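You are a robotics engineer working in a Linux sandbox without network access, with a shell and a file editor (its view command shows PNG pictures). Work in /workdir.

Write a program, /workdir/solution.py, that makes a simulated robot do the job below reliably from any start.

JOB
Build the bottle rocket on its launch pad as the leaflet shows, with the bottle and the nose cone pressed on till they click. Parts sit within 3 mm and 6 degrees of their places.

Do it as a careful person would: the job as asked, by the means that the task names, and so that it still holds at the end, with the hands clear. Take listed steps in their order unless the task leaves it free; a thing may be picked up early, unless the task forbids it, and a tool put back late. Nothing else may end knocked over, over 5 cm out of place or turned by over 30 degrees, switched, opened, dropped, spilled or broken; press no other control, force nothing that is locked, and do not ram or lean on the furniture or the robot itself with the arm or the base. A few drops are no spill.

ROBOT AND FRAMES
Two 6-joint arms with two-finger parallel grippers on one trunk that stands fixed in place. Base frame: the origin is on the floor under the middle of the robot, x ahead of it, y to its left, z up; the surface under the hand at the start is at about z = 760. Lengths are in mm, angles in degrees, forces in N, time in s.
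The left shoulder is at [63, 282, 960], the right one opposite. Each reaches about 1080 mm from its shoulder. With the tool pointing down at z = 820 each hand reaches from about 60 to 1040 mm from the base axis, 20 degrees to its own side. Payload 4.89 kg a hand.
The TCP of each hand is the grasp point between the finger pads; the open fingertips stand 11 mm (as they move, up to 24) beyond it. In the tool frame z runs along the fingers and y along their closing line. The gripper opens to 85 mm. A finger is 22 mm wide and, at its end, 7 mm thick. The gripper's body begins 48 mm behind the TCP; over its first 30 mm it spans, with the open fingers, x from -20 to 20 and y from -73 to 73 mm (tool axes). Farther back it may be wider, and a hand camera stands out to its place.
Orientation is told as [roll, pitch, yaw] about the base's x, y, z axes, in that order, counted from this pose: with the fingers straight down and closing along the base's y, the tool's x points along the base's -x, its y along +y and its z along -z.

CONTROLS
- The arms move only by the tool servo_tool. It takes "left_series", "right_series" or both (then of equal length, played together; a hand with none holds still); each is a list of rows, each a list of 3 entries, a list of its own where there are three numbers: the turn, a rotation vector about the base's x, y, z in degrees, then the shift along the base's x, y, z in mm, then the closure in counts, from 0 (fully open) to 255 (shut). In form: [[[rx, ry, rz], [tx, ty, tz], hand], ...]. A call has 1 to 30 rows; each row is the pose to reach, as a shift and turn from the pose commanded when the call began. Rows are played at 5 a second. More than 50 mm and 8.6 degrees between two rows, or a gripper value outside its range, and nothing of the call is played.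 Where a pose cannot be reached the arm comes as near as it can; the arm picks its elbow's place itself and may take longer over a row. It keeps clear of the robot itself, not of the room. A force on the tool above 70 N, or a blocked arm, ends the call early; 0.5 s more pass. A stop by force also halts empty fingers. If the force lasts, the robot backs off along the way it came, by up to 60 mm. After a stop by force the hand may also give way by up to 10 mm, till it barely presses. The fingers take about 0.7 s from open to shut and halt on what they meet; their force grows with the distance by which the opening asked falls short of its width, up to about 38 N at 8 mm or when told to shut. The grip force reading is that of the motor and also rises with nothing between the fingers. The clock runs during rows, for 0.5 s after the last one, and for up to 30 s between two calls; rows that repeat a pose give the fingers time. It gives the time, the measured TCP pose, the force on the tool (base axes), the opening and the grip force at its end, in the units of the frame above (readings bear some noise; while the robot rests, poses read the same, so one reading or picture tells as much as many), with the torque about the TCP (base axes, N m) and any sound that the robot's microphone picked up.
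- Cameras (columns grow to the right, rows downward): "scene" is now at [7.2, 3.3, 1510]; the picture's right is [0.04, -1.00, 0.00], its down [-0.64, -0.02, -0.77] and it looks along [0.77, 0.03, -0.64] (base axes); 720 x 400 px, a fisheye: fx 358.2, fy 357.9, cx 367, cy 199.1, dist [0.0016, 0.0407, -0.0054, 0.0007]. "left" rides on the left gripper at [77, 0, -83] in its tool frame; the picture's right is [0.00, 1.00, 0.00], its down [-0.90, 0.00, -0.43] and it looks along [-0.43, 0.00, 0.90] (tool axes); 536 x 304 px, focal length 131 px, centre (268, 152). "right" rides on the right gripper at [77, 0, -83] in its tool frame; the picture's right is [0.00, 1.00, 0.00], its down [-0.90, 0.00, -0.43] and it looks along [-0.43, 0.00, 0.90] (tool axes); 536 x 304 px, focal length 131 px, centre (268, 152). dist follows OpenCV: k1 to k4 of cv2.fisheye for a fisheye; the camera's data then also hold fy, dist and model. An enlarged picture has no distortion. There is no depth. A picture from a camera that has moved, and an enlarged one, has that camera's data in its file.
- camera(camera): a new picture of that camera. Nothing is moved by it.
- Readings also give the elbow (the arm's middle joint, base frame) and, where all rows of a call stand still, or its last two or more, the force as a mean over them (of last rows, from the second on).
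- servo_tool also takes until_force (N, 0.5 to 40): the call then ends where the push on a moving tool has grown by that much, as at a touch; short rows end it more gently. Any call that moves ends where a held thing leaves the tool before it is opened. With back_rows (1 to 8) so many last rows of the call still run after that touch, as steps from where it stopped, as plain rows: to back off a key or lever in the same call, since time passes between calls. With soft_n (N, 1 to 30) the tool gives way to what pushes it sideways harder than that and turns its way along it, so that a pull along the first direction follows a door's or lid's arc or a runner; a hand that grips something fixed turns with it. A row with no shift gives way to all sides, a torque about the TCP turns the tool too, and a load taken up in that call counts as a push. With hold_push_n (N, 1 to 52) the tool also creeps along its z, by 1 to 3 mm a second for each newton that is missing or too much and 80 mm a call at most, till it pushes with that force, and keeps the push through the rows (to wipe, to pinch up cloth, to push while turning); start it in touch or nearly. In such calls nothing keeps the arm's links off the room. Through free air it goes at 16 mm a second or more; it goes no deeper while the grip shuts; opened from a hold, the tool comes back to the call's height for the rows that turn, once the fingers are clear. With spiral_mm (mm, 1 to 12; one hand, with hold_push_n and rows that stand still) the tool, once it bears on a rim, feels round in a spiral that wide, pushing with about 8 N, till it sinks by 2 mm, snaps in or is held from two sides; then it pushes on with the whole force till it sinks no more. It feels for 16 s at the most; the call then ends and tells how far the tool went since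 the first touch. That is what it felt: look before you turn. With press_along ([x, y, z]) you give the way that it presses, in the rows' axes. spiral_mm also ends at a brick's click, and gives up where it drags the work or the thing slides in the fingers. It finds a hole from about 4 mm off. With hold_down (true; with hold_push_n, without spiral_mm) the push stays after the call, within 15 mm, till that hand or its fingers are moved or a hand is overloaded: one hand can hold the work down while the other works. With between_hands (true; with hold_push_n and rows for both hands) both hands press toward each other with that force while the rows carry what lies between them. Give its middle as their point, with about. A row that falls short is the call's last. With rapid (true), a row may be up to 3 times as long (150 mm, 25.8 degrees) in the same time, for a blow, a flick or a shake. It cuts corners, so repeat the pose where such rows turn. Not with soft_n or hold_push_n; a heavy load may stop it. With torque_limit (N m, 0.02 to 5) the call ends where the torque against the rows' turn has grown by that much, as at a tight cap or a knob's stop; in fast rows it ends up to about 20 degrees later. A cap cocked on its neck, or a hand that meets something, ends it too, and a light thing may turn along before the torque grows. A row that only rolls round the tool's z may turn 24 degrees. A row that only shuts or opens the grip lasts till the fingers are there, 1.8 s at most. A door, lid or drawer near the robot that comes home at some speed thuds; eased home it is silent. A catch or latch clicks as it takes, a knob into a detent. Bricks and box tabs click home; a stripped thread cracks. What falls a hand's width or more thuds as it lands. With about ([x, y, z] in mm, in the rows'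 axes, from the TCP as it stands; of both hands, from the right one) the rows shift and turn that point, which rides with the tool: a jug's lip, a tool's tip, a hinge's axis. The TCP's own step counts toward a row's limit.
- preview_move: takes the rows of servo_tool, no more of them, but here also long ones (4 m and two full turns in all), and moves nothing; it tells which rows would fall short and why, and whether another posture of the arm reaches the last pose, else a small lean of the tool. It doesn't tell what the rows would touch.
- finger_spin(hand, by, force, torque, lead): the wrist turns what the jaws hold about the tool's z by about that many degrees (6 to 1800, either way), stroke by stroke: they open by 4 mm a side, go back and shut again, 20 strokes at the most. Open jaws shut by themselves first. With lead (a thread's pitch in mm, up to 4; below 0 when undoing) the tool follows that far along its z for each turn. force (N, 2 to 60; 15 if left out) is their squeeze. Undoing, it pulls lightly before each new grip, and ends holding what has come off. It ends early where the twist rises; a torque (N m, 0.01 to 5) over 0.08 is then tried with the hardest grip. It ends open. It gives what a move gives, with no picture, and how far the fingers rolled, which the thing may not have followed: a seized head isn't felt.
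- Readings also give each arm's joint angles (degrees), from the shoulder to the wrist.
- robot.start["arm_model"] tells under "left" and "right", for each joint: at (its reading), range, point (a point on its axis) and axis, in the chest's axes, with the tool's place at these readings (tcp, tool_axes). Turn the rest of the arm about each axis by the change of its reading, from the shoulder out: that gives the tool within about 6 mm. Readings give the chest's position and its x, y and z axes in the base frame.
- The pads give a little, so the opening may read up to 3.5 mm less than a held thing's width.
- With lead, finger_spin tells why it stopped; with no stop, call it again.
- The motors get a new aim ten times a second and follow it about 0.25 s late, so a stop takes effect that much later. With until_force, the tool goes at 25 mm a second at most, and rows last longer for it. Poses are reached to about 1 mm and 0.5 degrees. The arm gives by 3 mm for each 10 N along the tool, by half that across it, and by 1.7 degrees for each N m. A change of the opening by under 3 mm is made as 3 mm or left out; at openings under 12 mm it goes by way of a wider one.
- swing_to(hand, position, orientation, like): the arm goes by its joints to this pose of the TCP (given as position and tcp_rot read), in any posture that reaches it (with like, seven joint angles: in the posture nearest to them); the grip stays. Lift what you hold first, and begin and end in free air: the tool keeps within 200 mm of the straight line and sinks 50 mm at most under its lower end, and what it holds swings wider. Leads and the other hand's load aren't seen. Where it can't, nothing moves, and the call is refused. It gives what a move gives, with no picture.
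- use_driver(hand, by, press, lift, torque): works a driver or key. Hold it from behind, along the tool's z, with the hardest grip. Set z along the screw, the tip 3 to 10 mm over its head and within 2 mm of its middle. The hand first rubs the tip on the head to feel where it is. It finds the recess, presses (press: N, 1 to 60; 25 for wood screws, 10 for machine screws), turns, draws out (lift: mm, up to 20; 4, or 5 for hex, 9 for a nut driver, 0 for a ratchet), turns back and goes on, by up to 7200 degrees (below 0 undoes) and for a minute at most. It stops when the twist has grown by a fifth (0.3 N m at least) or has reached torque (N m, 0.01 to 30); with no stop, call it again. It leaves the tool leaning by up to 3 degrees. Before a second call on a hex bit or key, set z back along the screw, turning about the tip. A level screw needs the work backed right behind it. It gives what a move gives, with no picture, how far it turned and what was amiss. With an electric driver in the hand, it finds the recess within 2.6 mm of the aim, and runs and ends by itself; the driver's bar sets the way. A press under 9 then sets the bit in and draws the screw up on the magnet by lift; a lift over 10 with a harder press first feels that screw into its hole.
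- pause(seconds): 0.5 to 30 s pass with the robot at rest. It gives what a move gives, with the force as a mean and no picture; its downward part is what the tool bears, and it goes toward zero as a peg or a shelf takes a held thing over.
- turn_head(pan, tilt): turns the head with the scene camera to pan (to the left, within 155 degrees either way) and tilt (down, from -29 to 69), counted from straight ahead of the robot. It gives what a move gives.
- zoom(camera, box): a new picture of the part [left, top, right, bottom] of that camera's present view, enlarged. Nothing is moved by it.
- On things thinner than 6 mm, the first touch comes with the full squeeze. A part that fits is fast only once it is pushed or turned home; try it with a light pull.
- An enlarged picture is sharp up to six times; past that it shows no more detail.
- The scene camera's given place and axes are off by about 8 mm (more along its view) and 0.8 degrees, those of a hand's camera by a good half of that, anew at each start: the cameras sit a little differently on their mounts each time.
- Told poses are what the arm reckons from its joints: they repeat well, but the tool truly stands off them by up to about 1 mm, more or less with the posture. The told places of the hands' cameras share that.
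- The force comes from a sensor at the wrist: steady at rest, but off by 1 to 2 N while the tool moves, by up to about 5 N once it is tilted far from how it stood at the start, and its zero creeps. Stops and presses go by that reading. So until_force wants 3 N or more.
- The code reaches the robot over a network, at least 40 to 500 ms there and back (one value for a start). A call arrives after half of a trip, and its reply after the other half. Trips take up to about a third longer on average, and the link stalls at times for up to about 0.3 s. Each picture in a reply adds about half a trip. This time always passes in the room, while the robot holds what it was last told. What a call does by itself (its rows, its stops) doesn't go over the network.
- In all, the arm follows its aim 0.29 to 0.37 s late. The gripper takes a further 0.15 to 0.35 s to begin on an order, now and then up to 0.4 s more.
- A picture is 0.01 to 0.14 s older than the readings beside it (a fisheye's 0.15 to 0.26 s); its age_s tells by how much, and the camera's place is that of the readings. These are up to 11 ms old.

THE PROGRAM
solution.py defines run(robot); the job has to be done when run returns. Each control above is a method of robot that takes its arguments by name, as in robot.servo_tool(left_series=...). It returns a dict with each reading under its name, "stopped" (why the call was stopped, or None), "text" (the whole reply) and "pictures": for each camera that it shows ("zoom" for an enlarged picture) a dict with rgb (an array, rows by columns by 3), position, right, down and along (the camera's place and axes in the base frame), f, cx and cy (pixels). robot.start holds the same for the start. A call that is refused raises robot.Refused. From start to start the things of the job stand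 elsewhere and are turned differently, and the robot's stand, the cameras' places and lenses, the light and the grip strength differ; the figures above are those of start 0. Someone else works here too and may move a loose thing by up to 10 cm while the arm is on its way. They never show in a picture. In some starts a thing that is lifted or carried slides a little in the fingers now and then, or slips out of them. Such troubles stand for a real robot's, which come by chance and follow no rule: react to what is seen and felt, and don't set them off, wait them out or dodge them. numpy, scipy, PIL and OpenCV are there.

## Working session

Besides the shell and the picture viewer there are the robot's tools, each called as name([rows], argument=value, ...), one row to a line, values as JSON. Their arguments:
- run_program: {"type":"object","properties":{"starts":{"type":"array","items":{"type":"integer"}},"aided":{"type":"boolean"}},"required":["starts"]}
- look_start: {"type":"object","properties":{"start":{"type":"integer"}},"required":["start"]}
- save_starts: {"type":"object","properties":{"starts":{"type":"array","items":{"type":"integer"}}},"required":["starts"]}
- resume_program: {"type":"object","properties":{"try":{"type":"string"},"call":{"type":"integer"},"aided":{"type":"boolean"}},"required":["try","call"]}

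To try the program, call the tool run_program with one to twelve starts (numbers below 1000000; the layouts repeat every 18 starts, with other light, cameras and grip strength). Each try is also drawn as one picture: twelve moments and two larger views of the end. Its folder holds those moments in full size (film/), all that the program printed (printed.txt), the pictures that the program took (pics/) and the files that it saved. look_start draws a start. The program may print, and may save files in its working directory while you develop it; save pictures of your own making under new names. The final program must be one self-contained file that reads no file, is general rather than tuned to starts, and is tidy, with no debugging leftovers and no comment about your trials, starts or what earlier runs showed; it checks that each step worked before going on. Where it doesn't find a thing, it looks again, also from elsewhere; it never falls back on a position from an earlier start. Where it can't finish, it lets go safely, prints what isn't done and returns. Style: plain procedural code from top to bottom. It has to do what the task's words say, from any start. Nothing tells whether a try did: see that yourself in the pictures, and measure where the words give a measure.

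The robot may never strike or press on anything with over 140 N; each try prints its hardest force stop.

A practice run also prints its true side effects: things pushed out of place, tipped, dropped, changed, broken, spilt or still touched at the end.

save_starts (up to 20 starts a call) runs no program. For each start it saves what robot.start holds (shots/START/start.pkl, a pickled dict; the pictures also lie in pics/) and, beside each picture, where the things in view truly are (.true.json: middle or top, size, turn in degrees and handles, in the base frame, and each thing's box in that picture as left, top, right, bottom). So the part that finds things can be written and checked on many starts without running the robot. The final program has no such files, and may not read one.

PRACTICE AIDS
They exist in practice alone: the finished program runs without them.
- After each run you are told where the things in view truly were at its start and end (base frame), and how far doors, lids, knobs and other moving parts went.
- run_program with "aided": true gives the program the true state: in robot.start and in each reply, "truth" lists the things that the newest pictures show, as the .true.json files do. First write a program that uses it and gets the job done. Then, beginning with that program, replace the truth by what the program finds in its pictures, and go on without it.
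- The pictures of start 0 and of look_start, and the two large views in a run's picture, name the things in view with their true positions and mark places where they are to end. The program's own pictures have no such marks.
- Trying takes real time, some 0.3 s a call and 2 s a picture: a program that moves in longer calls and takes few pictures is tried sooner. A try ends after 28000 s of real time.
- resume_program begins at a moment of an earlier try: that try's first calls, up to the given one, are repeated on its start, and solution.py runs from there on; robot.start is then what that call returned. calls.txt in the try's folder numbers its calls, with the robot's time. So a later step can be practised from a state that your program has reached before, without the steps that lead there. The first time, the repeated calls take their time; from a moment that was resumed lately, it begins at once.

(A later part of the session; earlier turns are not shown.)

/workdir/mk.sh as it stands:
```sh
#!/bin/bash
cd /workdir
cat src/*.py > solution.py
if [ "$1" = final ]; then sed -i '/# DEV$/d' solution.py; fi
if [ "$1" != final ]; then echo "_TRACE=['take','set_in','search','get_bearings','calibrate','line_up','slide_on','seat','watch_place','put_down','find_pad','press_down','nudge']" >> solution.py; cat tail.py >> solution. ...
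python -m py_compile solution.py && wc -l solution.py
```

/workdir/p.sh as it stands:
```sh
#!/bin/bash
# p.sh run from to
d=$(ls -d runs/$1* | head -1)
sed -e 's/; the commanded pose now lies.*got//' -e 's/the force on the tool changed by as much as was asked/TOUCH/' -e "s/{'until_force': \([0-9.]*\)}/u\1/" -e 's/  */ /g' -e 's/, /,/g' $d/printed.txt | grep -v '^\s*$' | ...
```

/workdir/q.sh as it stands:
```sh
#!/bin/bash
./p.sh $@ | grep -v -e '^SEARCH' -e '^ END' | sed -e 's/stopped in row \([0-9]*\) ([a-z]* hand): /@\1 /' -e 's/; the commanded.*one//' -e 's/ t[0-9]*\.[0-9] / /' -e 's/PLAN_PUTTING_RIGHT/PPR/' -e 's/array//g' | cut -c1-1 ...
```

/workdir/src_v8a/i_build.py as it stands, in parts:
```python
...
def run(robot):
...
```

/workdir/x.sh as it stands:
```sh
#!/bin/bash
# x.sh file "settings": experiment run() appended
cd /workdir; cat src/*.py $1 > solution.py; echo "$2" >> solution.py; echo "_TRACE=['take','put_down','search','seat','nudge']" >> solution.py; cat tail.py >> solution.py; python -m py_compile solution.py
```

```bash
cd /workdir && ./q.sh 054_start0 27 62 | grep -v "see#\|rest"| cut -c1-170
```

```text
 #27 r n5 p[519.8,-329.7,999.5] r[0.0,0.1,-0.2] F[0.2,0.1,-0.2] w0.0/31 
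 #28 r n22 p[947.0,71.1,863.4] r[0.0,-31.9,0.2] F[-0.2,-0.8,-2.1] w0.0/31 
 #29 r n30 u3 p[947.2,71.9,807.7] r[0.0,-32.0,0.2] F[-0.7,-0.8,-1.7] w0.0/31 
 #30 r n2 p[947.0,71.5,812.8] r[0.0,-31.9,0.2] F[-0.6,-0.5,-2.3] w0.0/31 
 #31 r n29 u5 p[946.4,45.7,814.5] r[-0.1,-31.9,0.2] F[-1.1,0.1,-0.2] w0.0/31 @16 TOUCH 
 #32 r n7 p[946.9,45.2,872.9] r[0.0,-32.0,0.2] F[-0.6,-0.7,-2.0] w0.0/30 
NUDGE right cone -> None
 #33 r n5 p[946.9,45.2,872.8] r[0.0,-32.0,0.2] F[-0.6,-0.7,-2.2] w85.2/0 
 #34 r n7 p[873.3,12.2,1027.3] r[0.1,-27.3,-0.1] F[-0.6,-0.6,-1.6] w85.2/0 
 #37 r n6 p[920.1,31.3,913.1] r[0.1,-40.8,-20.4] F[-1.6,-1.0,-2.1] w85.2/0 
 #39 r n11 p[949.1,11.1,919.1] r[-0.1,-29.2,45.3] F[1.0,-0.7,-1.4] w85.2/0 
 fallen#38 cone [955.3 42. 802.9 -19.7 115.6] ny0.77 share 0.61 err[-1.6 -1.4 0.4 0. ] tilt116
PLAN_STEP right cone -> None
PPR right cone -> None
 #41 r n20 p[520.1,-330.0,999.5] r[0.1,0.2,0.0] F[-0.1,0.3,-0.1] w85.2/0 
PPR left cone -> None
 #42 r n5 p[520.3,-329.9,999.5] r[0.1,0.2,0.0] F[-0.2,0.4,0.0] w0.0/27 
 #43 r n22 p[946.9,70.0,862.7] r[-0.2,-32.0,-0.3] F[-0.7,-1.1,-2.1] w0.0/27 
 #44 r n29 u3 p[947.4,70.4,807.6] r[-0.1,-32.0,0.2] F[-0.7,-0.5,-1.6] w0.0/27 
 #45 r n2 p[947.6,70.3,812.7] r[-0.1,-32.0,0.2] F[-0.5,-0.5,-1.9] w0.0/27 
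 #46 r n29 u5 p[947.2,44.1,814.6] r[-0.2,-32.0,0.2] F[-0.9,0.7,0.7] w0.0/27 @16 TOUCH 
 #47 r n7 p[947.8,43.8,872.9] r[-0.1,-32.0,0.2] F[-0.3,-0.6,-2.5] w0.0/28 
NUDGE right cone -> None
 #48 r n5 p[947.8,44.3,872.4] r[0.3,-32.0,0.0] F[-0.9,-1.1,-2.3] w84.8/0 
 #49 r n7 p[873.1,10.9,1027.5] r[-0.2,-27.3,0.4] F[-0.4,-0.2,-1.8] w84.8/0 
 #52 r n6 p[920.6,29.3,913.4] r[0.3,-40.9,-20.5] F[-1.6,-1.2,-1.9] w84.8/0 
 #54 r n11 p[950.0,9.2,919.0] r[-0.2,-28.9,45.2] F[1.3,-1.2,-1.7] w84.8/0 
 fallen#53 cone [953.3 39. 804.6 -22.8 117.8] ny0.69 share 0.59 err[-1.9 -1.9 -0.2 0. ] tilt118
PLAN_STEP right cone -> None
PPR right cone -> None
 #56 r n20 p[520.2,-330.1,999.7] r[0.1,0.1,0.0] F[-0.3,0.6,0.1] w84.8/0 
PPR left cone -> None
 #57 r n5 p[520.5,-330.0,999.8] r[0.1,0.1,0.0] F[-0.3,0.6,0.3] w0.0/31 
 #58 r n23 p[946.3,68.7,863.7] r[-0.2,-32.2,0.0] F[-1.1,-1.2,-2.0] w0.0/31 
 #59 r n30 u3 p[947.3,68.0,806.9] r[0.4,-31.7,-0.3] F[-0.3,-1.0,-1.2] w0.0/31 
 #60 r n2 p[947.4,68.1,812.4] r[0.4,-31.7,-0.3] F[-0.8,-0.5,-1.9] w0.0/30 
 #61 r n29 u5 p[947.3,44.1,814.1] r[0.4,-31.7,-0.3] F[-1.5,0.4,0.4] w0.0/30 @15 TOUCH 
 #62 r n7 p[947.4,43.7,872.4] r[0.4,-31.7,-0.3] F[-0.5,-0.4,-2.2] w0.0/31 
NUDGE right cone -> None
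```

```bash
cd /workdir && cp src_v8a/g_plan.py src/g_plan.py && cp src_v8a/h_handle.py src/h_handle.py && sed -i 's/nudge/drag_out/' mk.sh x.sh && diff -r src_v7 src | head -120; ./x.sh x8.py "TEST='red fin on the left'; TRIALS=3; SEED=3; TILT=14; BACK=(20,110); HIGH=(70,125)"
```

```text
diff -r src_v7/d_find.py src/d_find.py
9c9
< PATCH_AREAS = {"collar": (1200, 7000), "fin": (120, 6000), "cone": (1500, 15000), "bottle": (500, 15000)}
---
> PATCH_AREAS = {"collar": (300, 8000), "fin": (120, 6000), "cone": (1500, 15000), "bottle": (500, 15000)}
74a75,81
> def hidden_by_leaflet(view, points):
>     """Whether the leaflet stands between the camera and these points, or nearly so."""
>     eye, y, depth = view["camera"][:3, 3], points[..., 1], behind_leaflet(points)
>     crossing = y + (eye[1] - y) * depth / np.maximum(depth - behind_leaflet(eye), 1)
>     return (depth > -4) & (crossing > SCENE["leaflet"][1] - 10) & (crossing < SCENE["leaflet"][2] + 10)
> 
> 
79,81d85
<     eye, depth = view["camera"][:3, 3], behind_leaflet(points)
<     crossing = y + (eye[1] - y) * depth / np.maximum(depth - behind_leaflet(eye), 1)
<     drawn = (depth > 0) & (crossing > SCENE["leaflet"][1] - 10) & (crossing < SCENE["leaflet"][2] + 10)
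83c87,88
<     return (x > front - 350) & (x < front + 330) & (y > right - 60 - bare) & (y < left + 20 + bare) & ~drawn
---
>     near = (x > front - 350) & (x < front + 330) & (y > right - 60 - bare) & (y < left + 20 + bare)
>     return near & ~hidden_by_leaflet(view, points)
281a287,288
>     if name == "collar":
>         mask &= ~hidden_by_leaflet(view, on_level(view, np.indices(mask.shape[::-1]).T, TABLE))
283c290
<         if colour_of(other) == colour_of(name):
---
>         if colour_of(other) == colour_of(name) or (other, name) == ("bottle", "collar"):
289c296
<             if in_work_area(view, on_level(view, patch.mean(0), TABLE + 10))]
---
>             if in_work_area(view, on_level(view, patch, TABLE + 10)).mean() > 0.2]
314a322,342
> 
> 
> def match_collar(views, point):
>     """Rough resting poses near the point at which the collar's outline lies best on the edges in the views.
> 
>     This also finds it in front of white paper, where it makes no patch of its own.
>     """
>     rests = [turn(Z, a) @ end for a in range(0, 90, 10) for end in (np.eye(4), END_FOR_END)]
>     rests += [turn(Z, a) @ turn(Y, 90) @ turn(Z, roll) for a in range(0, 360, 10) for roll in (0, 45)]
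>     offsets, found = box(range(-36, 37, 3), range(-36, 37, 3), (0, BOARD - TABLE)), []
>     for rest in rests:
>         pose = shift(*(point - middle_of("collar", rest))[:2], TABLE - lowest_point("collar", rest)) @ rest
>         contrast = np.zeros(len(offsets))
>         for view in views:
>             points, normals = outline(view, COLLAR, pose)
>             if len(points):
>                 pixels = project(view, apply(pose, points[::2]) + offsets[:, None])
>                 inner, outer = (sample(tone(view, "pale"), pixels + side * normals[::2]) for side in (-5, 5))
>                 contrast += np.clip(inner - outer, -0.1, 0.2).mean(1)
>         found.append((contrast.max(), shift(offsets[contrast.argmax()]) @ pose))
>     return [pose for _, pose in sorted(found, key=lambda f: -f[0])[:12]]
diff -r src_v7/f_look.py src/f_look.py
105,106c105,106
< def see_again(robot, hand, name, pose):
<     """The part's pose from a close picture, or None if it is no longer there."""
---
> def see_again(robot, hand, name, pose, otherwise=None):
>     """The part's pose from a close picture, if that still shows it there."""
109c109
<     return seen if share > (0.35 if unmoved else 0.55) else None
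---
>     return seen if share > (0.35 if unmoved else 0.55) else otherwise
129,131c129
<         if name == "collar":
<             guesses += [pose @ flip for pose in spot(view, name) for flip in (np.eye(4), END_FOR_END)]
<         if not (patches or guesses):
---
>         if not (patches or guesses or name == "collar"):
136a135,136
>     if name == "collar":
>         guesses += match_collar(views, point)
diff -r src_v7/h_handle.py src/h_handle.py
24c24,27
<     """Take up the loose part at that pose. If that fails, the part counts as missing."""
---
>     """Take up the loose part at that pose. If that fails, the part counts as missing.
> 
>     One that was just found at the same place a second time may be hidden from close by, and is taken all the same.
>     """
25a29
>     confirmed = pose if norm(middle_of(name, pose) - LAST_SEEN.get(name, 0)) < 3 else None
33c37
<     pose = see_again(robot, hand, name, pose)
---
>     pose = see_again(robot, hand, name, pose, confirmed)
38c42
<         pose = see_again(robot, hand, name, pose)
---
>         pose = see_again(robot, hand, name, pose, confirmed)
```

run_program(starts=[0,2,8,11,12,16], aided=true)

```text
start 0: the program ran to its end; ended at 886 s after 431 calls; force stops 0; side effects: rocket fin0 is still touched; picture: runs/055_start0/film.png
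truly, at the start (base frame, mm): launch pad middle [871.0, 57.0, 802.0], turned -82.0 degrees; fin collar middle [811.0, 206.0, 791.0], turned 140.0 degrees; rocket fin middle [881.0, 324.0, 800.0], turned 5.0 degrees; rocket fin middle [884.0, 284.0, 800.0], turned 5.0 degrees; rocket fin middle [888.0, 244.0, 800.0], turned 5.0 degrees; rocket fin middle [891.0, 204.0, 800.0], turned 5.0 degrees; rocket bottle middle [839.0, -219.0, 794.0], turned 4.0 degrees; nose cone middle [828.0, -117.0, 805.0], turned -90.0 degrees; short bottle sleeve middle [825.0, 455.0, 804.0], turned -90.0 degrees; rocket first parts board middle [845.0, 260.0, 770.0], turned -85.0 degrees; tall bottle sleeve middle [825.0, 585.0, 817.0], turned -90.0 degrees; plain bank tube middle [955.0, 460.0, 810.0], turned -90.0 degrees; glue gun switch middle [865.0, -366.0, 846.0], turned to -12.0 degrees (shut -12.0, open 12.0)
truly, at the end (base frame, mm): launch pad middle [871.0, 57.0, 802.0], turned -82.0 degrees; fin collar middle [871.0, 57.0, 812.0], turned -1.0 degrees; rocket fin middle [703.0, 111.0, 851.0], turned 0.0 degrees; rocket fin middle [882.0, 289.0, 800.0], turned 4.0 degrees; rocket fin middle [885.0, 250.0, 800.0], turned 5.0 degrees; rocket fin middle [886.0, 210.0, 800.0], turned 4.0 degrees; rocket bottle middle [839.0, -219.0, 794.0], turned 4.0 degrees; nose cone middle [828.0, -117.0, 805.0], turned -90.0 degrees; rocket first parts board middle [841.0, 266.0, 770.0], turned -86.0 degrees; rocket second parts board middle [860.0, -155.0, 772.0], turned -90.0 degrees; short bottle sleeve middle [825.0, 455.0, 804.0], turned -90.0 degrees; leaflet middle [1074.0, 15.0, 893.0], turned -92.0 degrees; glue gun switch middle [865.0, -366.0, 846.0], turned to -12.0 degrees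 (shut -12.0, open 12.0); hot glue gun middle [865.0, -396.0, 815.0], turned 90.0 degrees; glue gun trigger middle [865.0, -405.0, 804.0], slid to -0.0 (shut 0.0, open 10.0); plain bank tube middle [955.0, 462.0, 810.0], turned -90.0 degrees
truly, parts that move: glue gun switch turns from -12 (shut) to 12 (open) degrees: -12 at the start, -12 to -12 on the way, -12 at the end; glue gun trigger slides from 0 (shut) to 10 (open) mm: -0 at the start, -0 to -0 on the way, -0 at the end
                                                                                                                                                                                                                                                                                                                                                                                                                                                                                                                                                                                                                                                                                                                                                                                                                                                                                                                                                                                                                                                                                                                                                                                                                                                                                                                                                                                                                                                                                                                                                                                                                                                                                                                                                                                                                                                                                                                                                                                      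                                                                                                                                                                                                                                                                                                                                                                                                                                                                                                    END ['collar'] 431 take!#23 [ok1#74] [ok4#170] [ok3#252] take!#274 take!#296 take!#318 red3#376 [ok8#431]

start 2: the program ran to its end; ended at 624 s after 342 calls; force stops 0; side effects: rocket fin0 is still touched; picture: runs/055_start2/film.png
truly, at the start (base frame, mm): launch pad middle [674.0, 75.0, 802.0], turned -98.0 degrees; fin collar middle [662.0, 257.0, 791.0], turned -87.0 degrees; rocket fin middle [744.0, 320.0, 800.0], turned 3.0 degrees; rocket fin middle [746.0, 280.0, 800.0], turned 3.0 degrees; rocket fin middle [748.0, 241.0, 800.0], turned 3.0 degrees; rocket fin middle [749.0, 201.0, 800.0], turned 3.0 degrees; rocket bottle middle [746.0, -86.0, 795.0], turned 152.0 degrees; nose cone middle [680.0, -148.0, 805.0], turned -85.0 degrees; short bottle sleeve middle [675.0, 455.0, 804.0], turned -90.0 degrees; rocket first parts board middle [705.0, 259.0, 770.0], turned -87.0 degrees; tall bottle sleeve middle [675.0, 585.0, 817.0], turned -90.0 degrees; rocket second parts board middle [715.0, -183.0, 772.0], turned -85.0 degrees; plain bank tube middle [805.0, 460.0, 810.0], turned -90.0 degrees; glue gun switch middle [715.0, -366.0, 846.0], turned to -12.0 degrees (shut -12.0, open 12.0)
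truly, at the end (base frame, mm): launch pad middle [674.0, 75.0, 802.0], turned -98.0 degrees; fin collar middle [674.0, 75.0, 812.0], turned -90.0 degrees; rocket fin middle [555.0, 231.0, 851.0], turned 0.0 degrees; rocket fin middle [739.0, 277.0, 800.0], turned 3.0 degrees; rocket fin middle [741.0, 237.0, 800.0], turned 3.0 degrees; rocket fin middle [743.0, 198.0, 800.0], turned 2.0 degrees; rocket bottle middle [746.0, -86.0, 795.0], turned 152.0 degrees; nose cone middle [680.0, -148.0, 805.0], turned -85.0 degrees; rocket first parts board middle [700.0, 256.0, 770.0], turned -87.0 degrees; glue gun switch middle [715.0, -366.0, 846.0], turned to -12.0 degrees (shut -12.0, open 12.0); hot glue stick middle [715.0, -436.0, 865.0], turned 0.0 degrees; short bottle sleeve middle [675.0, 455.0, 804.0], turned -90.0 degrees; hot glue gun middle [715.0, -396.0, 815.0], turned 90.0 degrees; glue gun trigger middle [715.0, -405.0, 804.0], slid to -0.0 (shut 0.0, open 10.0); rocket second parts board middle [715.0, -183.0, 772.0], turned -85.0 degrees; plain bank tube middle [805.0, 460.0, 810.0], turned -90.0 degrees
truly, parts that move: glue gun switch turns from -12 (shut) to 12 (open) degrees: -12 at the start, -12 to -12 on the way, -12 at the end; glue gun trigger slides from 0 (shut) to 10 (open) mm: -0 at the start, -0 to -0 on the way, -0 at the end
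                                                                                                                                                                                                                                                                                                                                                                                                                                                                                                                                                                                                                                                                                                                                                                                                                                                                                                                                                                                                                                                                                                                                                                                                                                                                                                                                                                                                                                                                                                                                                                                                                                                                                                                                                                                                                                                                                                                                                                                                                                                                                                                                                                                                                                                                                                                                                                                                                                                                                                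       END ['collar'] 342 [ok1#59] thud#61 DROP#85 [ok3#133] take!#168 [ok4#247] red4#291 [ok4#342]

start 8: the program ran to its end; ended at 475 s after 294 calls; force stops 0; side effects: rocket fin0 is still touched; picture: runs/055_start8/film.png
truly, at the start (base frame, mm): launch pad middle [679.0, -49.0, 802.0], turned -90.0 degrees; fin collar middle [828.0, 198.0, 782.0], turned 2.0 degrees; rocket fin middle [709.0, 222.0, 800.0], turned 6.0 degrees; rocket fin middle [714.0, 182.0, 800.0], turned 6.0 degrees; rocket fin middle [718.0, 143.0, 800.0], turned 6.0 degrees; rocket fin middle [722.0, 103.0, 800.0], turned 6.0 degrees; rocket bottle middle [707.0, -317.0, 794.0], turned 49.0 degrees; nose cone middle [678.0, -217.0, 805.0], turned -89.0 degrees; glue gun switch middle [715.0, -466.0, 846.0], turned to -12.0 degrees (shut -12.0, open 12.0); rocket second parts board middle [711.0, -254.0, 772.0], turned -89.0 degrees; hot glue stick middle [715.0, -536.0, 865.0], turned 0.0 degrees; hot glue gun middle [715.0, -496.0, 815.0], turned 90.0 degrees; short bottle sleeve middle [675.0, 355.0, 804.0], turned -90.0 degrees; hot glue stick middle [827.0, -495.0, 813.0], turned 61.0 degrees; rocket first parts board middle [674.0, 158.0, 770.0], turned -84.0 degrees; coin middle [858.0, -395.0, 765.0], turned 110.0 degrees
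truly, at the end (base frame, mm): launch pad middle [679.0, -49.0, 802.0], turned -90.0 degrees; fin collar middle [678.0, -49.0, 812.0], turned 0.0 degrees; rocket fin middle [552.0, 110.0, 851.0], turned 0.0 degrees; rocket fin middle [717.0, 182.0, 800.0], turned 6.0 degrees; rocket fin middle [721.0, 142.0, 800.0], turned 6.0 degrees; rocket fin middle [726.0, 102.0, 800.0], turned 6.0 degrees; rocket bottle middle [707.0, -317.0, 794.0], turned 49.0 degrees; nose cone middle [678.0, -217.0, 805.0], turned -89.0 degrees; rocket first parts board middle [678.0, 158.0, 770.0], turned -84.0 degrees; short bottle sleeve middle [675.0, 355.0, 804.0], turned -90.0 degrees; glue gun switch middle [715.0, -466.0, 846.0], turned to -12.0 degrees (shut -12.0, open 12.0); rocket second parts board middle [711.0, -254.0, 772.0], turned -89.0 degrees; hot glue stick middle [715.0, -536.0, 865.0], turned 0.0 degrees; hot glue gun middle [715.0, -496.0, 815.0], turned 90.0 degrees; plain bank tube middle [805.0, 360.0, 810.0], turned -90.0 degrees; hot glue stick middle [827.0, -495.0, 813.0], turned 61.0 degrees
truly, parts that move: glue gun switch turns from -12 (shut) to 12 (open) degrees: -12 at the start, -12 to -12 on the way, -12 at the end
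                                                                                                                                                                                                                                                                                                                                                                                                                                                                                                                                                                                                                                                                                                                                                                                                                                                                                                                                                                                                                                                                                                                                                                                                                                                                                                                                                                                                                                                                                                                                                                                                                                                                                                                                                                                                                                                                                                                                                                                                                                                                                                                                                                                                                                                                                                                                                                                                                                                                                                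                          END ['collar'] 294 [ok1#58] DROP#84 thud#84 [ok4#162] [ok2#215] [ok3#294]

start 11: the program ran to its end; ended at 226 s after 117 calls; force stops 0; side effects: none; picture: runs/055_start11/film.png
truly, at the start (base frame, mm): launch pad middle [789.0, 117.0, 802.0], turned -90.0 degrees; fin collar middle [716.0, 266.0, 791.0], turned 101.0 degrees; rocket fin middle [802.0, 346.0, 800.0], turned 1.0 degrees; rocket fin middle [803.0, 306.0, 800.0], turned 1.0 degrees; rocket fin middle [803.0, 266.0, 800.0], turned 1.0 degrees; rocket fin middle [804.0, 226.0, 800.0], turned 1.0 degrees; rocket bottle middle [802.0, -74.0, 794.0], turned -146.0 degrees; nose cone middle [726.0, -94.0, 805.0], turned -90.0 degrees; glue gun switch middle [765.0, -316.0, 846.0], turned to -12.0 degrees (shut -12.0, open 12.0); short bottle sleeve middle [725.0, 505.0, 804.0], turned -90.0 degrees; hot glue stick middle [765.0, -386.0, 865.0], turned 0.0 degrees; rocket first parts board middle [761.0, 286.0, 770.0], turned -89.0 degrees; hot glue gun middle [765.0, -346.0, 815.0], turned 90.0 degrees; rocket second parts board middle [758.0, -132.0, 772.0], turned -90.0 degrees; glue gun trigger middle [765.0, -355.0, 804.0], slid to -0.0 (shut 0.0, open 10.0); tall bottle sleeve middle [725.0, 635.0, 817.0], turned -90.0 degrees
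truly, at the end (base frame, mm): launch pad middle [789.0, 117.0, 802.0], turned -90.0 degrees; fin collar middle [789.0, 116.0, 812.0], turned 91.0 degrees; rocket fin middle [855.0, 201.0, 771.0], turned -52.0 degrees; rocket fin middle [803.0, 306.0, 800.0], turned 1.0 degrees; rocket fin middle [803.0, 266.0, 800.0], turned 1.0 degrees; rocket fin middle [803.0, 227.0, 800.0], turned 1.0 degrees; rocket bottle middle [802.0, -74.0, 794.0], turned -146.0 degrees; nose cone middle [726.0, -94.0, 805.0], turned -90.0 degrees; hot glue stick middle [765.0, -386.0, 865.0], turned 0.0 degrees; glue gun switch middle [765.0, -316.0, 846.0], turned to -12.0 degrees (shut -12.0, open 12.0); hot glue gun middle [765.0, -346.0, 815.0], turned 90.0 degrees; glue gun trigger middle [765.0, -355.0, 804.0], slid to -0.0 (shut 0.0, open 10.0); short bottle sleeve middle [725.0, 505.0, 804.0], turned -90.0 degrees; rocket first parts board middle [761.0, 286.0, 770.0], turned -89.0 degrees; rocket second parts board middle [758.0, -132.0, 772.0], turned -90.0 degrees; hot glue stick middle [877.0, -345.0, 813.0], turned 61.0 degrees
truly, parts that move: glue gun switch turns from -12 (shut) to 12 (open) degrees: -12 at the start, -12 to -12 on the way, -12 at the end; glue gun trigger slides from 0 (shut) to 10 (open) mm: -0 at the start, -0 to -0 on the way, -0 at the end
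                                                                                                                                                                                                                                                                                                                                                                                                                                                                                                                                                                                                                                                                                                                                                                                                                                                                                                                                                                                                                                                                                                                                                                                                                                                                                                                                                                                                                                                                                                                                                                                                                                                                                                                                                                                                                                                                                                                                                                                                                                                                                                                                                                                                                                                                                                                                                                                                                                                                                                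                                         END ['collar'] 117 [ok1#60] take!#86 take!#105 [FAIL3#117]

start 12: the program ran to its end; ended at 758 s after 379 calls; force stops 0; side effects: rocket fin0 is still touched; picture: runs/055_start12/film.png
truly, at the start (base frame, mm): launch pad middle [849.0, -51.0, 802.0], turned -74.0 degrees; fin collar middle [818.0, 140.0, 791.0], turned -87.0 degrees; rocket fin middle [899.0, 205.0, 800.0], turned 3.0 degrees; rocket fin middle [901.0, 165.0, 800.0], turned 3.0 degrees; rocket fin middle [904.0, 125.0, 800.0], turned 3.0 degrees; rocket fin middle [906.0, 85.0, 800.0], turned 3.0 degrees; rocket bottle middle [920.0, -263.0, 795.0], turned 10.0 degrees; nose cone middle [830.0, -238.0, 805.0], turned -94.0 degrees; glue gun switch middle [865.0, -466.0, 846.0], turned to -12.0 degrees (shut -12.0, open 12.0); hot glue stick middle [865.0, -536.0, 865.0], turned 0.0 degrees; hot glue gun middle [865.0, -496.0, 815.0], turned 90.0 degrees; short bottle sleeve middle [825.0, 355.0, 804.0], turned -90.0 degrees; glue gun trigger middle [865.0, -505.0, 804.0], slid to -0.0 (shut 0.0, open 10.0); rocket second parts board middle [860.0, -278.0, 772.0], turned -94.0 degrees; rocket first parts board middle [861.0, 142.0, 770.0], turned -87.0 degrees; tall bottle sleeve middle [825.0, 485.0, 817.0], turned -90.0 degrees
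truly, at the end (base frame, mm): launch pad middle [847.0, -52.0, 802.0], turned -74.0 degrees; fin collar middle [848.0, -52.0, 812.0], turned -90.0 degrees; rocket fin middle [706.0, 110.0, 851.0], turned 0.0 degrees; rocket fin middle [901.0, 165.0, 800.0], turned 3.0 degrees; rocket fin middle [904.0, 125.0, 800.0], turned 3.0 degrees; rocket fin middle [906.0, 85.0, 800.0], turned 3.0 degrees; rocket bottle middle [920.0, -263.0, 795.0], turned 10.0 degrees; nose cone middle [830.0, -238.0, 805.0], turned -94.0 degrees; rocket first parts board middle [861.0, 142.0, 770.0], turned -87.0 degrees; short bottle sleeve middle [825.0, 355.0, 804.0], turned -90.0 degrees; plain bank tube middle [955.0, 360.0, 810.0], turned -90.0 degrees; tall bottle sleeve middle [825.0, 485.0, 817.0], turned -90.0 degrees; glue gun switch middle [865.0, -466.0, 846.0], turned to -12.0 degrees (shut -12.0, open 12.0); leaflet middle [1070.0, -90.0, 893.0], turned -90.0 degrees; rocket second parts board middle [860.0, -278.0, 772.0], turned -94.0 degrees; hot glue stick middle [865.0, -536.0, 865.0], turned 0.0 degrees
truly, parts that move: glue gun switch turns from -12 (shut) to 12 (open) degrees: -12 at the start, -12 to -12 on the way, -12 at the end; glue gun trigger slides from 0 (shut) to 10 (open) mm: -0 at the start, -0 to -0 on the way, -0 at the end
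                                                                                                                                                                                                                                                                                                                                                                                                                                                                                                                                                                                                                                                                                                                                                                                                                                                                                                                                                                                                                                                                                                                                                                                                                                                                                                                                                                                                                                                                                                                                                                                                                                                                                                                                                                                                                                                                                                                                                                                                                                                                                                                                                                                                                                                                                                                                                                                                                                                                                         END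 ['collar'] 379 [ok1#59] take!#82 take!#104 take!#139 take!#155 [ok8#231] take!#252 [ok4#326] [ok2#379]

start 16: the program ran to its end; ended at 356 s after 208 calls; force stops 0; side effects: none; picture: runs/055_start16/film.png
truly, at the start (base frame, mm): launch pad middle [746.0, 123.0, 802.0], turned -97.0 degrees; fin collar middle [717.0, 305.0, 791.0], turned -90.0 degrees; rocket fin middle [802.0, 365.0, 800.0], turned 0.0 degrees; rocket fin middle [802.0, 325.0, 800.0], turned 0.0 degrees; rocket fin middle [802.0, 285.0, 800.0], turned 0.0 degrees; rocket fin middle [802.0, 245.0, 800.0], turned 0.0 degrees; rocket bottle middle [798.0, -59.0, 794.0], turned 170.0 degrees; nose cone middle [724.0, -72.0, 805.0], turned -94.0 degrees; short bottle sleeve middle [725.0, 505.0, 804.0], turned -90.0 degrees; tall bottle sleeve middle [725.0, 635.0, 817.0], turned -90.0 degrees; glue gun switch middle [765.0, -316.0, 846.0], turned to -12.0 degrees (shut -12.0, open 12.0); rocket second parts board middle [753.0, -112.0, 772.0], turned -94.0 degrees; plain bank tube middle [855.0, 510.0, 810.0], turned -90.0 degrees; hot glue stick middle [765.0, -386.0, 865.0], turned 0.0 degrees; rocket first parts board middle [760.0, 305.0, 770.0], turned -90.0 degrees; hot glue gun middle [765.0, -346.0, 815.0], turned 90.0 degrees
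truly, at the end (base frame, mm): launch pad middle [746.0, 123.0, 802.0], turned -97.0 degrees; fin collar middle [747.0, 123.0, 812.0], turned -90.0 degrees; rocket fin middle [931.0, 281.0, 765.0], turned -161.0 degrees; rocket fin middle [802.0, 325.0, 800.0], turned 0.0 degrees; rocket fin middle [802.0, 285.0, 800.0], turned 0.0 degrees; rocket fin middle [802.0, 245.0, 800.0], turned 0.0 degrees; rocket bottle middle [798.0, -59.0, 794.0], turned 170.0 degrees; nose cone middle [724.0, -72.0, 805.0], turned -94.0 degrees; hot glue stick middle [765.0, -386.0, 865.0], turned 0.0 degrees; glue gun switch middle [765.0, -316.0, 846.0], turned to -12.0 degrees (shut -12.0, open 12.0); hot glue gun middle [765.0, -346.0, 815.0], turned 90.0 degrees; glue gun trigger middle [765.0, -355.0, 804.0], slid to -0.0 (shut 0.0, open 10.0); short bottle sleeve middle [725.0, 505.0, 804.0], turned -90.0 degrees; rocket first parts board middle [760.0, 305.0, 770.0], turned -90.0 degrees; rocket second parts board middle [753.0, -112.0, 772.0], turned -94.0 degrees; hot glue stick middle [877.0, -345.0, 813.0], turned 61.0 degrees
truly, parts that move: glue gun switch turns from -12 (shut) to 12 (open) degrees: -12 at the start, -12 to -12 on the way, -12 at the end; glue gun trigger slides from 0 (shut) to 10 (open) mm: -0 at the start, -0 to -0 on the way, -0 at the end
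                                                                                                                                                                                                                                                                                                                                                                                                                                                                                                                                                                                                                                                                                                                                                                                                                                                                                                                                                                                                                                                                                                                                                                                                                                                                                                                                                                                                                                                                                                                                                                                                                                                                                                                                                                                                                                                                                                                                                                                                                                                                                                                                                                                                                                                                                                                                                                                                                                                                                                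           END ['collar'] 208 [ok1#59] take!#84 take!#102 take!#123 take!#141 take!#162 [FAIL6#208]
```

```bash
cd /workdir && cat > tf.py <<'EOF'
# show the failed takes of a run
import sys,subprocess,re
for r in sys.argv[1:]:
    L=subprocess.run(['./q.sh',r],capture_output=True,text=True).stdout.splitlines()
    for i,l in enumerate(L):
        if l.startswith('TAKE') and 'False' in l:
            j=max(k for k in range(i) if L[k].startswith(('PPR','PLAN_STEP')))
            f=[x for x in L[:j] if 'fallen#' in x][-1:]
            print('==',r,*[x[:110] for x in f]); print(L[j][:90])
            for x in L[j+3:i-1]:
                if 'see#' in x or 'TOUCH' in x or 'TRAVEL' in x or '/' in x and not x.rstrip().endswith('/0') : print(x[:125])
EOF
python tf.py 055_start11 055_start16 055_start12 055_start0 055_start2
```

```text
== 055_start11  fallen#76 red fin [816.5 199.6 773.5 -52.9 90.8] ny-1.00 share 0.79 err[ 0.7 -1.9 0.7 -0.9] tilt90
PPR left red fin -> (([ 18.3,-18.4,16.8]),([0.,1.,0.]),53.3)
 see#82 red fin [815.7 199.1 773.1 -52.9 90. ] moved[-0.8 -0.5 -0.4] share 0.90 err[-0.1 -2.4 0.2 -0.9] tilt90
 #84 l n11 u5 p[841.9,192.4,803.9] r[-3.5,3.1,-104.0] F[-0.1,0.7,-0.2] w71.0/0 @9 TOUCH 
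 see#85 red fin [816. 198.9 773.3 -52.8 89.5] moved[ 0.4 -0.2 0.2] share 0.99 err[ 0.2 -2.5 0.1 -0.8] tilt90
== 055_start11  fallen#95 red fin [816.6 199.7 773.6 -52.9 90.8] ny-1.00 share 0.74 err[ 0.9 -1.8 0.8 -0.9] tilt90
PPR left red fin -> (([ 18.3,-18.4,16.8]),([0.,1.,0.]),53.3)
 see#101 red fin [815.8 198.9 772.9 -52.9 89.8] moved[-0.8 -0.7 -0.7] share 0.88 err[ 0.1 -2.5 0.1 -0.9] tilt90
 #103 l n11 u5 p[841.3,192.7,801.3] r[-3.5,2.6,-103.8] F[-0.3,0.5,-0.3] w71.0/0 @10 TOUCH 
 see#104 red fin [816. 198.8 773.1 -52.8 89.4] moved[ 0.2 -0.2 0.2] share 0.99 err[ 0.2 -2.6 -0. -0.8] tilt90
== 055_start16  fallen#71 red fin [ 938.4 317.8 765.4 -158.1 32.4] ny-0.49 share 0.50 err[-8.9 8.5 21.4 0.9] tilt87
PPR left red fin -> (([ 23.7,-16.8,23.4]),([ 0. ,0.6,-0.8]),52.3)
 see#77 red fin [ 937.8 320. 765.2 -154.1 32.4] moved[-0.6 2.2 -0.2] share 0.37 err[-7.7 9.2 21.3 4.9] tilt87
 see#80 red fin [ 937.1 321.1 765.1 -151.2 32.3] moved[-0.7 1.1 -0.2] share 0.37 err[-7.1 9.3 21.1 7.8] tilt87
== 055_start16  fallen#92 red fin [ 945.1 318.4 765.8 -160.7 33.6] ny-0.50 share 0.49 err[-8.7 8.5 21. 1.3] tilt88
PPR left red fin -> (([ 23.7,-19.6,18.6]),([ 0. ,0.9,-0.4]),52.3)
 see#98 red fin [ 945.2 318.9 765.8 -163.2 33.8] moved[ 0.1 0.5 -0.1] share 0.43 err[-9.4 9.9 20.9 -1.2] tilt88
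 #100 l n11 u5 p[914.9,317.7,788.2] r[-15.7,32.3,98.3] F[1.2,1.3,0.2] w70.4/0 @11 TOUCH 
 see#101 red fin [ 947.5 318.8 765.8 -165.4 34.1] moved[ 2.3 -0.2 0.1] share 0.36 err[-7.8 10.5 21.2 -3.4] tilt88
== 055_start16  fallen#110 red fin [ 945.4 318.3 766. -160.9 33.4] ny-0.50 share 0.50 err[-8.3 8.6 21.4 1.1] tilt88
PPR left red fin -> (([ 23.7,-16.8,23.4]),([ 0. ,0.6,-0.8]),52.3)
 see#116 red fin [ 944. 321.1 765.7 -156.5 33.3] moved[-1.4 2.8 -0.3] share 0.37 err[-7.7 9.7 21.2 5.5] tilt88
 see#119 red fin [ 942.9 322.2 765.8 -153.8 33.3] moved[-2.4 3.9 -0.2] share 0.35 err[-7.5 9.9 21.3 8.2] tilt88
== 055_start16  fallen#131 red fin [ 951.4 319.7 766.1 -162.9 33.7] ny-0.50 share 0.49 err[-8.4 8.7 21.1 1.1] tilt88
PPR left red fin -> (([ 23.7,-19.6,18.6]),([ 0. ,0.9,-0.4]),52.3)
 see#137 red fin [ 951.3 319.9 766.1 -165.2 34. ] moved[-0. 0.2 -0. ] share 0.42 err[-9.2 9.7 21.1 -1.2] tilt88
 #139 l n11 u5 p[920.0,320.5,788.4] r[-16.2,32.5,96.2] F[1.6,0.9,0.1] w70.8/0 @11 TOUCH 
 see#140 red fin [ 953.6 319.6 766. -167.3 34.1] moved[ 2.2 -0.3 -0. ] share 0.38 err[-7.6 10.3 21.2 -3.3] tilt88
== 055_start16  fallen#149 red fin [ 951.4 319.7 765.7 -163. 34. ] ny-0.51 share 0.50 err[-8.1 8.6 20.8 1. ] tilt88
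PPR left red fin -> (([ 14.6,-18.6,21.3]),([ 0.4,0.8,-0.5]),53.3)
 see#155 red fin [ 952.5 319.9 765.7 -167.1 34.1] moved[1.1 0.2 0. ] share 0.35 err[-8.6 10.5 20.9 -3.1] tilt88
 #157 l n11 u5 p[930.1,319.6,790.9] r[20.7,16.2,133.5] F[0.5,-0.5,0.4] w72.0/0 @11 TOUCH 
 see#158 red fin [ 952.4 319.3 765.7 -169.3 34.1] moved[ 1. -0.4 0. ] share 0.33 err[-9.6 10.8 20.9 -5.3] tilt88
 #160 l n5 p[930.8,318.5,791.8] r[20.7,16.4,133.6] F[3.4,0.7,3.6] w43.5/1 
== 055_start12  fallen#71 red fin [ 970. -100.4 763.9 88.1 89.4] ny-1.00 share 0.81 err[-0.2 0.7 -0.8 0.1] tilt90
PPR left red fin -> (([ 23.7,-19.2,21.3]),([ 0. ,0.8,-0.6]),52.3)
 see#78 red fin [ 970.7 -100.3 764.1 88.3 89.5] moved[0.7 0.1 0.2] share 0.99 err[ 0.4 0.7 -0.6 0.3] tilt90
 #80 l n11 u5 p[934.3,-73.5,806.9] r[2.9,34.1,179.7] F[0.5,-0.8,2.7] w70.0/0 @6 TOUCH 
 see#81 red fin [ 970.9 -100.2 764.2 88.2 89.7] moved[0.2 0.1 0.1] share 0.98 err[ 0.7 0.8 -0.6 0.2] tilt90
== 055_start12  fallen#93 red fin [ 970. -100. 763.8 88.1 89.3] ny-1.00 share 0.83 err[-0.2 1.1 -0.9 0.1] tilt90
PPR left red fin -> (([ 23.7,-19.2,21.3]),([ 0. ,0.8,-0.6]),52.3)
 see#100 red fin [ 970.8 -100.5 764.1 88.3 89.4] moved[ 0.8 -0.6 0.2] share 0.98 err[ 0.5 0.5 -0.6 0.3] tilt90
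 #102 l n11 u5 p[934.2,-73.6,806.4] r[3.1,34.0,-179.9] F[0.1,-0.3,2.0] w70.0/0 @6 TOUCH 
 see#103 red fin [ 970.6 -100.2 763.9 88.2 89.6] moved[-0.2 0.3 -0.2] share 0.98 err[ 0.4 0.8 -0.9 0.2] tilt90
== 055_start12  fallen#133 red fin [ 951.3 -149.4 761.6 88.1 85.4] ny-1.00 share 0.92 err[ 0.2 0.8 -0.9 0.1] tilt90
PPR left red fin -> (([ 23.8,-18.3,22.6]),([ 0. ,0.7,-0.7]),52.3)
== 055_start12  fallen#149 red fin [ 951.1 -149.3 761.6 88.2 85.3] ny-1.00 share 0.94 err[-0. 0.8 -0.7 0.2] tilt90
PPR left red fin -> (([ 23.8,-18.3,22.6]),([ 0. ,0.7,-0.7]),52.3)
== 055_start12  fallen#242 red fin [864.9 217.9 777.2 42.5 100.8] ny-0.95 share 0.81 err[-0.5 0.1 -1.5 0.5] tilt101
PPR left red fin -> (([ 15.3,-18.1,31.5]),([0.3,0.9,0. ]),60.0)
 see#248 red fin [866.2 218.2 776.8 42.4 100.8] moved[ 1.3 0.3 -0.4] share 1.00 err[ 0.8 0.4 -1.9 0.4] tilt101
 #250 l n11 u5 p[847.5,258.3,828.6] r[-11.0,-5.4,46.0] F[0.6,0.0,0.8] w77.9/0 @2 TOUCH 
 see#251 red fin [866.3 218.2 776.7 42.5 100.7] moved[ 0.1 0.1 -0.2] share 1.00 err[ 0.9 0.5 -1.9 0.5] tilt101
== 055_start0
PLAN_STEP left collar -> (([ 0.,0.,36.]),12)
 see#22 collar [812.9 206.9 769. -34.6 0. ] moved[ 1.7 1.3 -0. ] share 0.07 err[-10.1 -58.1 0.5 2.4] tilt0
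== 055_start0  fallen#264 red fin [ 988.9 213.3 803.7 -128.9 121.7] ny0.57 share 0.80 err[-0.4 -1.7 0.3 0.1] tilt121
PPR left red fin -> (([23.7,18.8,6.1]),([ 0. ,-0.8,0.6]),52.3)
 see#270 red fin [ 989.3 214.1 803.7 -129.5 121.9] moved[0.4 0.7 0. ] share 0.96 err[ 0.1 -0.8 0.3 -0.5] tilt121
 #272 l n11 u5 p[955.2,200.8,807.1] r[38.9,-1.8,-41.1] F[0.3,0.8,2.1] w70.4/0 @10 TOUCH 
 see#273 red fin [ 989.4 213.7 804.1 -129.5 121.8] moved[ 0.1 -0.4 0.4] share 0.98 err[ 0.1 -1.1 0.7 -0.5] tilt121
== 055_start0  fallen#283 red fin [ 988.9 213.5 803.8 -128.8 121.9] ny0.57 share 0.87 err[-0.3 -1.5 0.3 0.2] tilt121
PPR left red fin -> (([10.1,17.5,31.5]),([ 0.6,-0.8,0. ]),60.0)
 see#289 red fin [ 989.3 213.5 803.5 -129.1 121.6] moved[ 0.4 -0. -0.3] share 0.99 err[ 0.1 -1.3 -0. -0.1] tilt121
 #291 l n11 u5 p[959.4,236.1,796.2] r[-31.8,-7.0,24.8] F[1.8,-1.6,1.5] w78.4/0 @11 TOUCH 
 see#292 red fin [ 989. 213.4 804. -129.3 121.8] moved[-0.3 -0. 0.5] share 0.97 err[-0.1 -1.4 0.5 -0.3] tilt121
 #293 l n4 u5 p[959.3,236.5,795.6] r[-31.6,-7.0,24.9] F[2.0,-1.1,1.8] w78.4/0 @4 TOUCH 
 #294 l n5 p[960.0,237.1,800.5] r[-31.5,-7.5,24.8] F[1.4,0.2,8.8] w49.2/10 
== 055_start0  fallen#305 red fin [ 989.4 215. 802.4 -131.2 120.5] ny0.62 share 0.87 err[ 0.5 -1.8 0.1 0.8] tilt120
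PPR left red fin -> (([10.1,17.5,31.5]),([ 0.6,-0.8,0. ]),60.0)
 see#311 red fin [ 989.4 215. 802.1 -131.4 120.1] moved[ 0.1 -0. -0.3] share 1.00 err[ 0.7 -1.5 -0.2 0.6] tilt120
 #313 l n11 u5 p[958.6,237.0,794.9] r[-30.0,-4.0,24.8] F[1.3,-1.0,1.7] w78.0/0 @11 TOUCH 
 see#314 red fin [ 989. 215.1 802.5 -131.6 120.4] moved[-0.4 0.2 0.4] share 0.97 err[ 0.3 -1.4 0.2 0.4] tilt120
 #315 l n4 u5 p[959.5,236.7,795.1] r[-30.2,-3.9,24.4] F[1.9,-0.7,2.0] w78.4/0 @4 TOUCH 
 #316 l n5 p[960.3,236.7,803.4] r[-29.9,-4.4,24.5] F[-0.7,-1.8,15.7] w46.4/20 
== 055_start2  fallen#158 yellow fin [714.9 275.6 769. 2.8 0. ] ny0.00 share 0.67 err[ 1. -0.2 -0. -0.2] tilt0
PPR left red fin -> (([23.7,19.2,21.3]),([ 0. ,-0.8,-0.6]),52.3)
 see#164 red fin [813.6 56.8 764.9 175.6 90. ] moved[-0.6 -3.1 0.4] share 0.99 err[-0. -2.5 -0.4 0.6] tilt90
 #166 l n11 u5 p[790.9,91.7,799.5] r[3.6,-34.8,-96.7] F[0.0,-0.4,1.0] w70.5/0 @8 TOUCH 
 see#167 red fin [813.4 57.4 764.9 175.5 89.9] moved[-0.2 0.6 -0. ] share 1.00 err[-0.2 -1.8 -0.3 0.5] tilt90
```

```bash
cd /workdir && ls && wc -l src/* && cat mk.sh x.sh q.sh e.sh
```

```text
__pycache__
_e.py
ba.py
body.py
dev.py
e.sh
ed.py
joint.pkl
lg.py
lib0.py
meas.py
mk.sh
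mont.py
mz.py
o.png
o1.png
o2.png
p.sh
pairs.pkl
pics
q.sh
r36.pkl
ref.pkl
rp.py
runs
shots
show_truth.py
solution.py
solution_v3_12of12.py
solution_v4.py
solution_v5.py
solution_v6.py
solution_v7.py
src
src_v1
src_v2
src_v3
src_v4
src_v5
src_v5b
src_v6
src_v7
src_v8a
start0
surveys.pkl
t1.py
t10.py
t11.py
t12.py
t13.py
t14.py
t15.py
t16.py
t17.py
t18.py
t19.py
t2.py
t20.py
t21.py
t22.py
t23.py
t24.py
t25.py
t26.py
t27.py
t28.py
t29.py
t3.py
t30.py
t31.py
t32.py
t33.py
t34.py
t35.py
t36.py
t37.py
t38.py
t4.py
t5.py
t6.py
t7.py
t8.py
t9.py
tail.py
tf.py
v.py
wb1.txt
x.sh
x1.py
x2.py
x3.py
x4.py
x5.py
x6.py
x7.py
x8.py
xb.pkl
   73 src/a_head.py
   90 src/b_models.py
  167 src/c_vision.py
  390 src/d_find.py
  179 src/e_arms.py
  216 src/f_look.py
  173 src/g_plan.py
  146 src/h_handle.py
  213 src/i_build.py
 1647 total
#!/bin/bash
cd /workdir
cat src/*.py > solution.py
if [ "$1" = final ]; then sed -i '/# DEV$/d' solution.py; fi
if [ "$1" != final ]; then echo "_TRACE=['take','set_in','search','get_bearings','calibrate','line_up','slide_on','seat','watch_place','put_down','find_pad','press_down','drag_out']" >> solution.py; cat tail.py >> solution.py; fi
python -m py_compile solution.py && wc -l solution.py
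#!/bin/bash
# x.sh file "settings": experiment run() appended
cd /workdir; cat src/*.py $1 > solution.py; echo "$2" >> solution.py; echo "_TRACE=['take','put_down','search','seat','drag_out']" >> solution.py; cat tail.py >> solution.py; python -m py_compile solution.py
#!/bin/bash
./p.sh $@ | grep -v -e '^SEARCH' -e '^ END' | sed -e 's/stopped in row \([0-9]*\) ([a-z]* hand): /@\1 /' -e 's/; the commanded.*one//' -e 's/ t[0-9]*\.[0-9] / /' -e 's/PLAN_PUTTING_RIGHT/PPR/' -e 's/array//g' | cut -c1-170
#!/bin/bash
cd /workdir; (echo 'from ed import *'; cat) > _e.py; python _e.py
```

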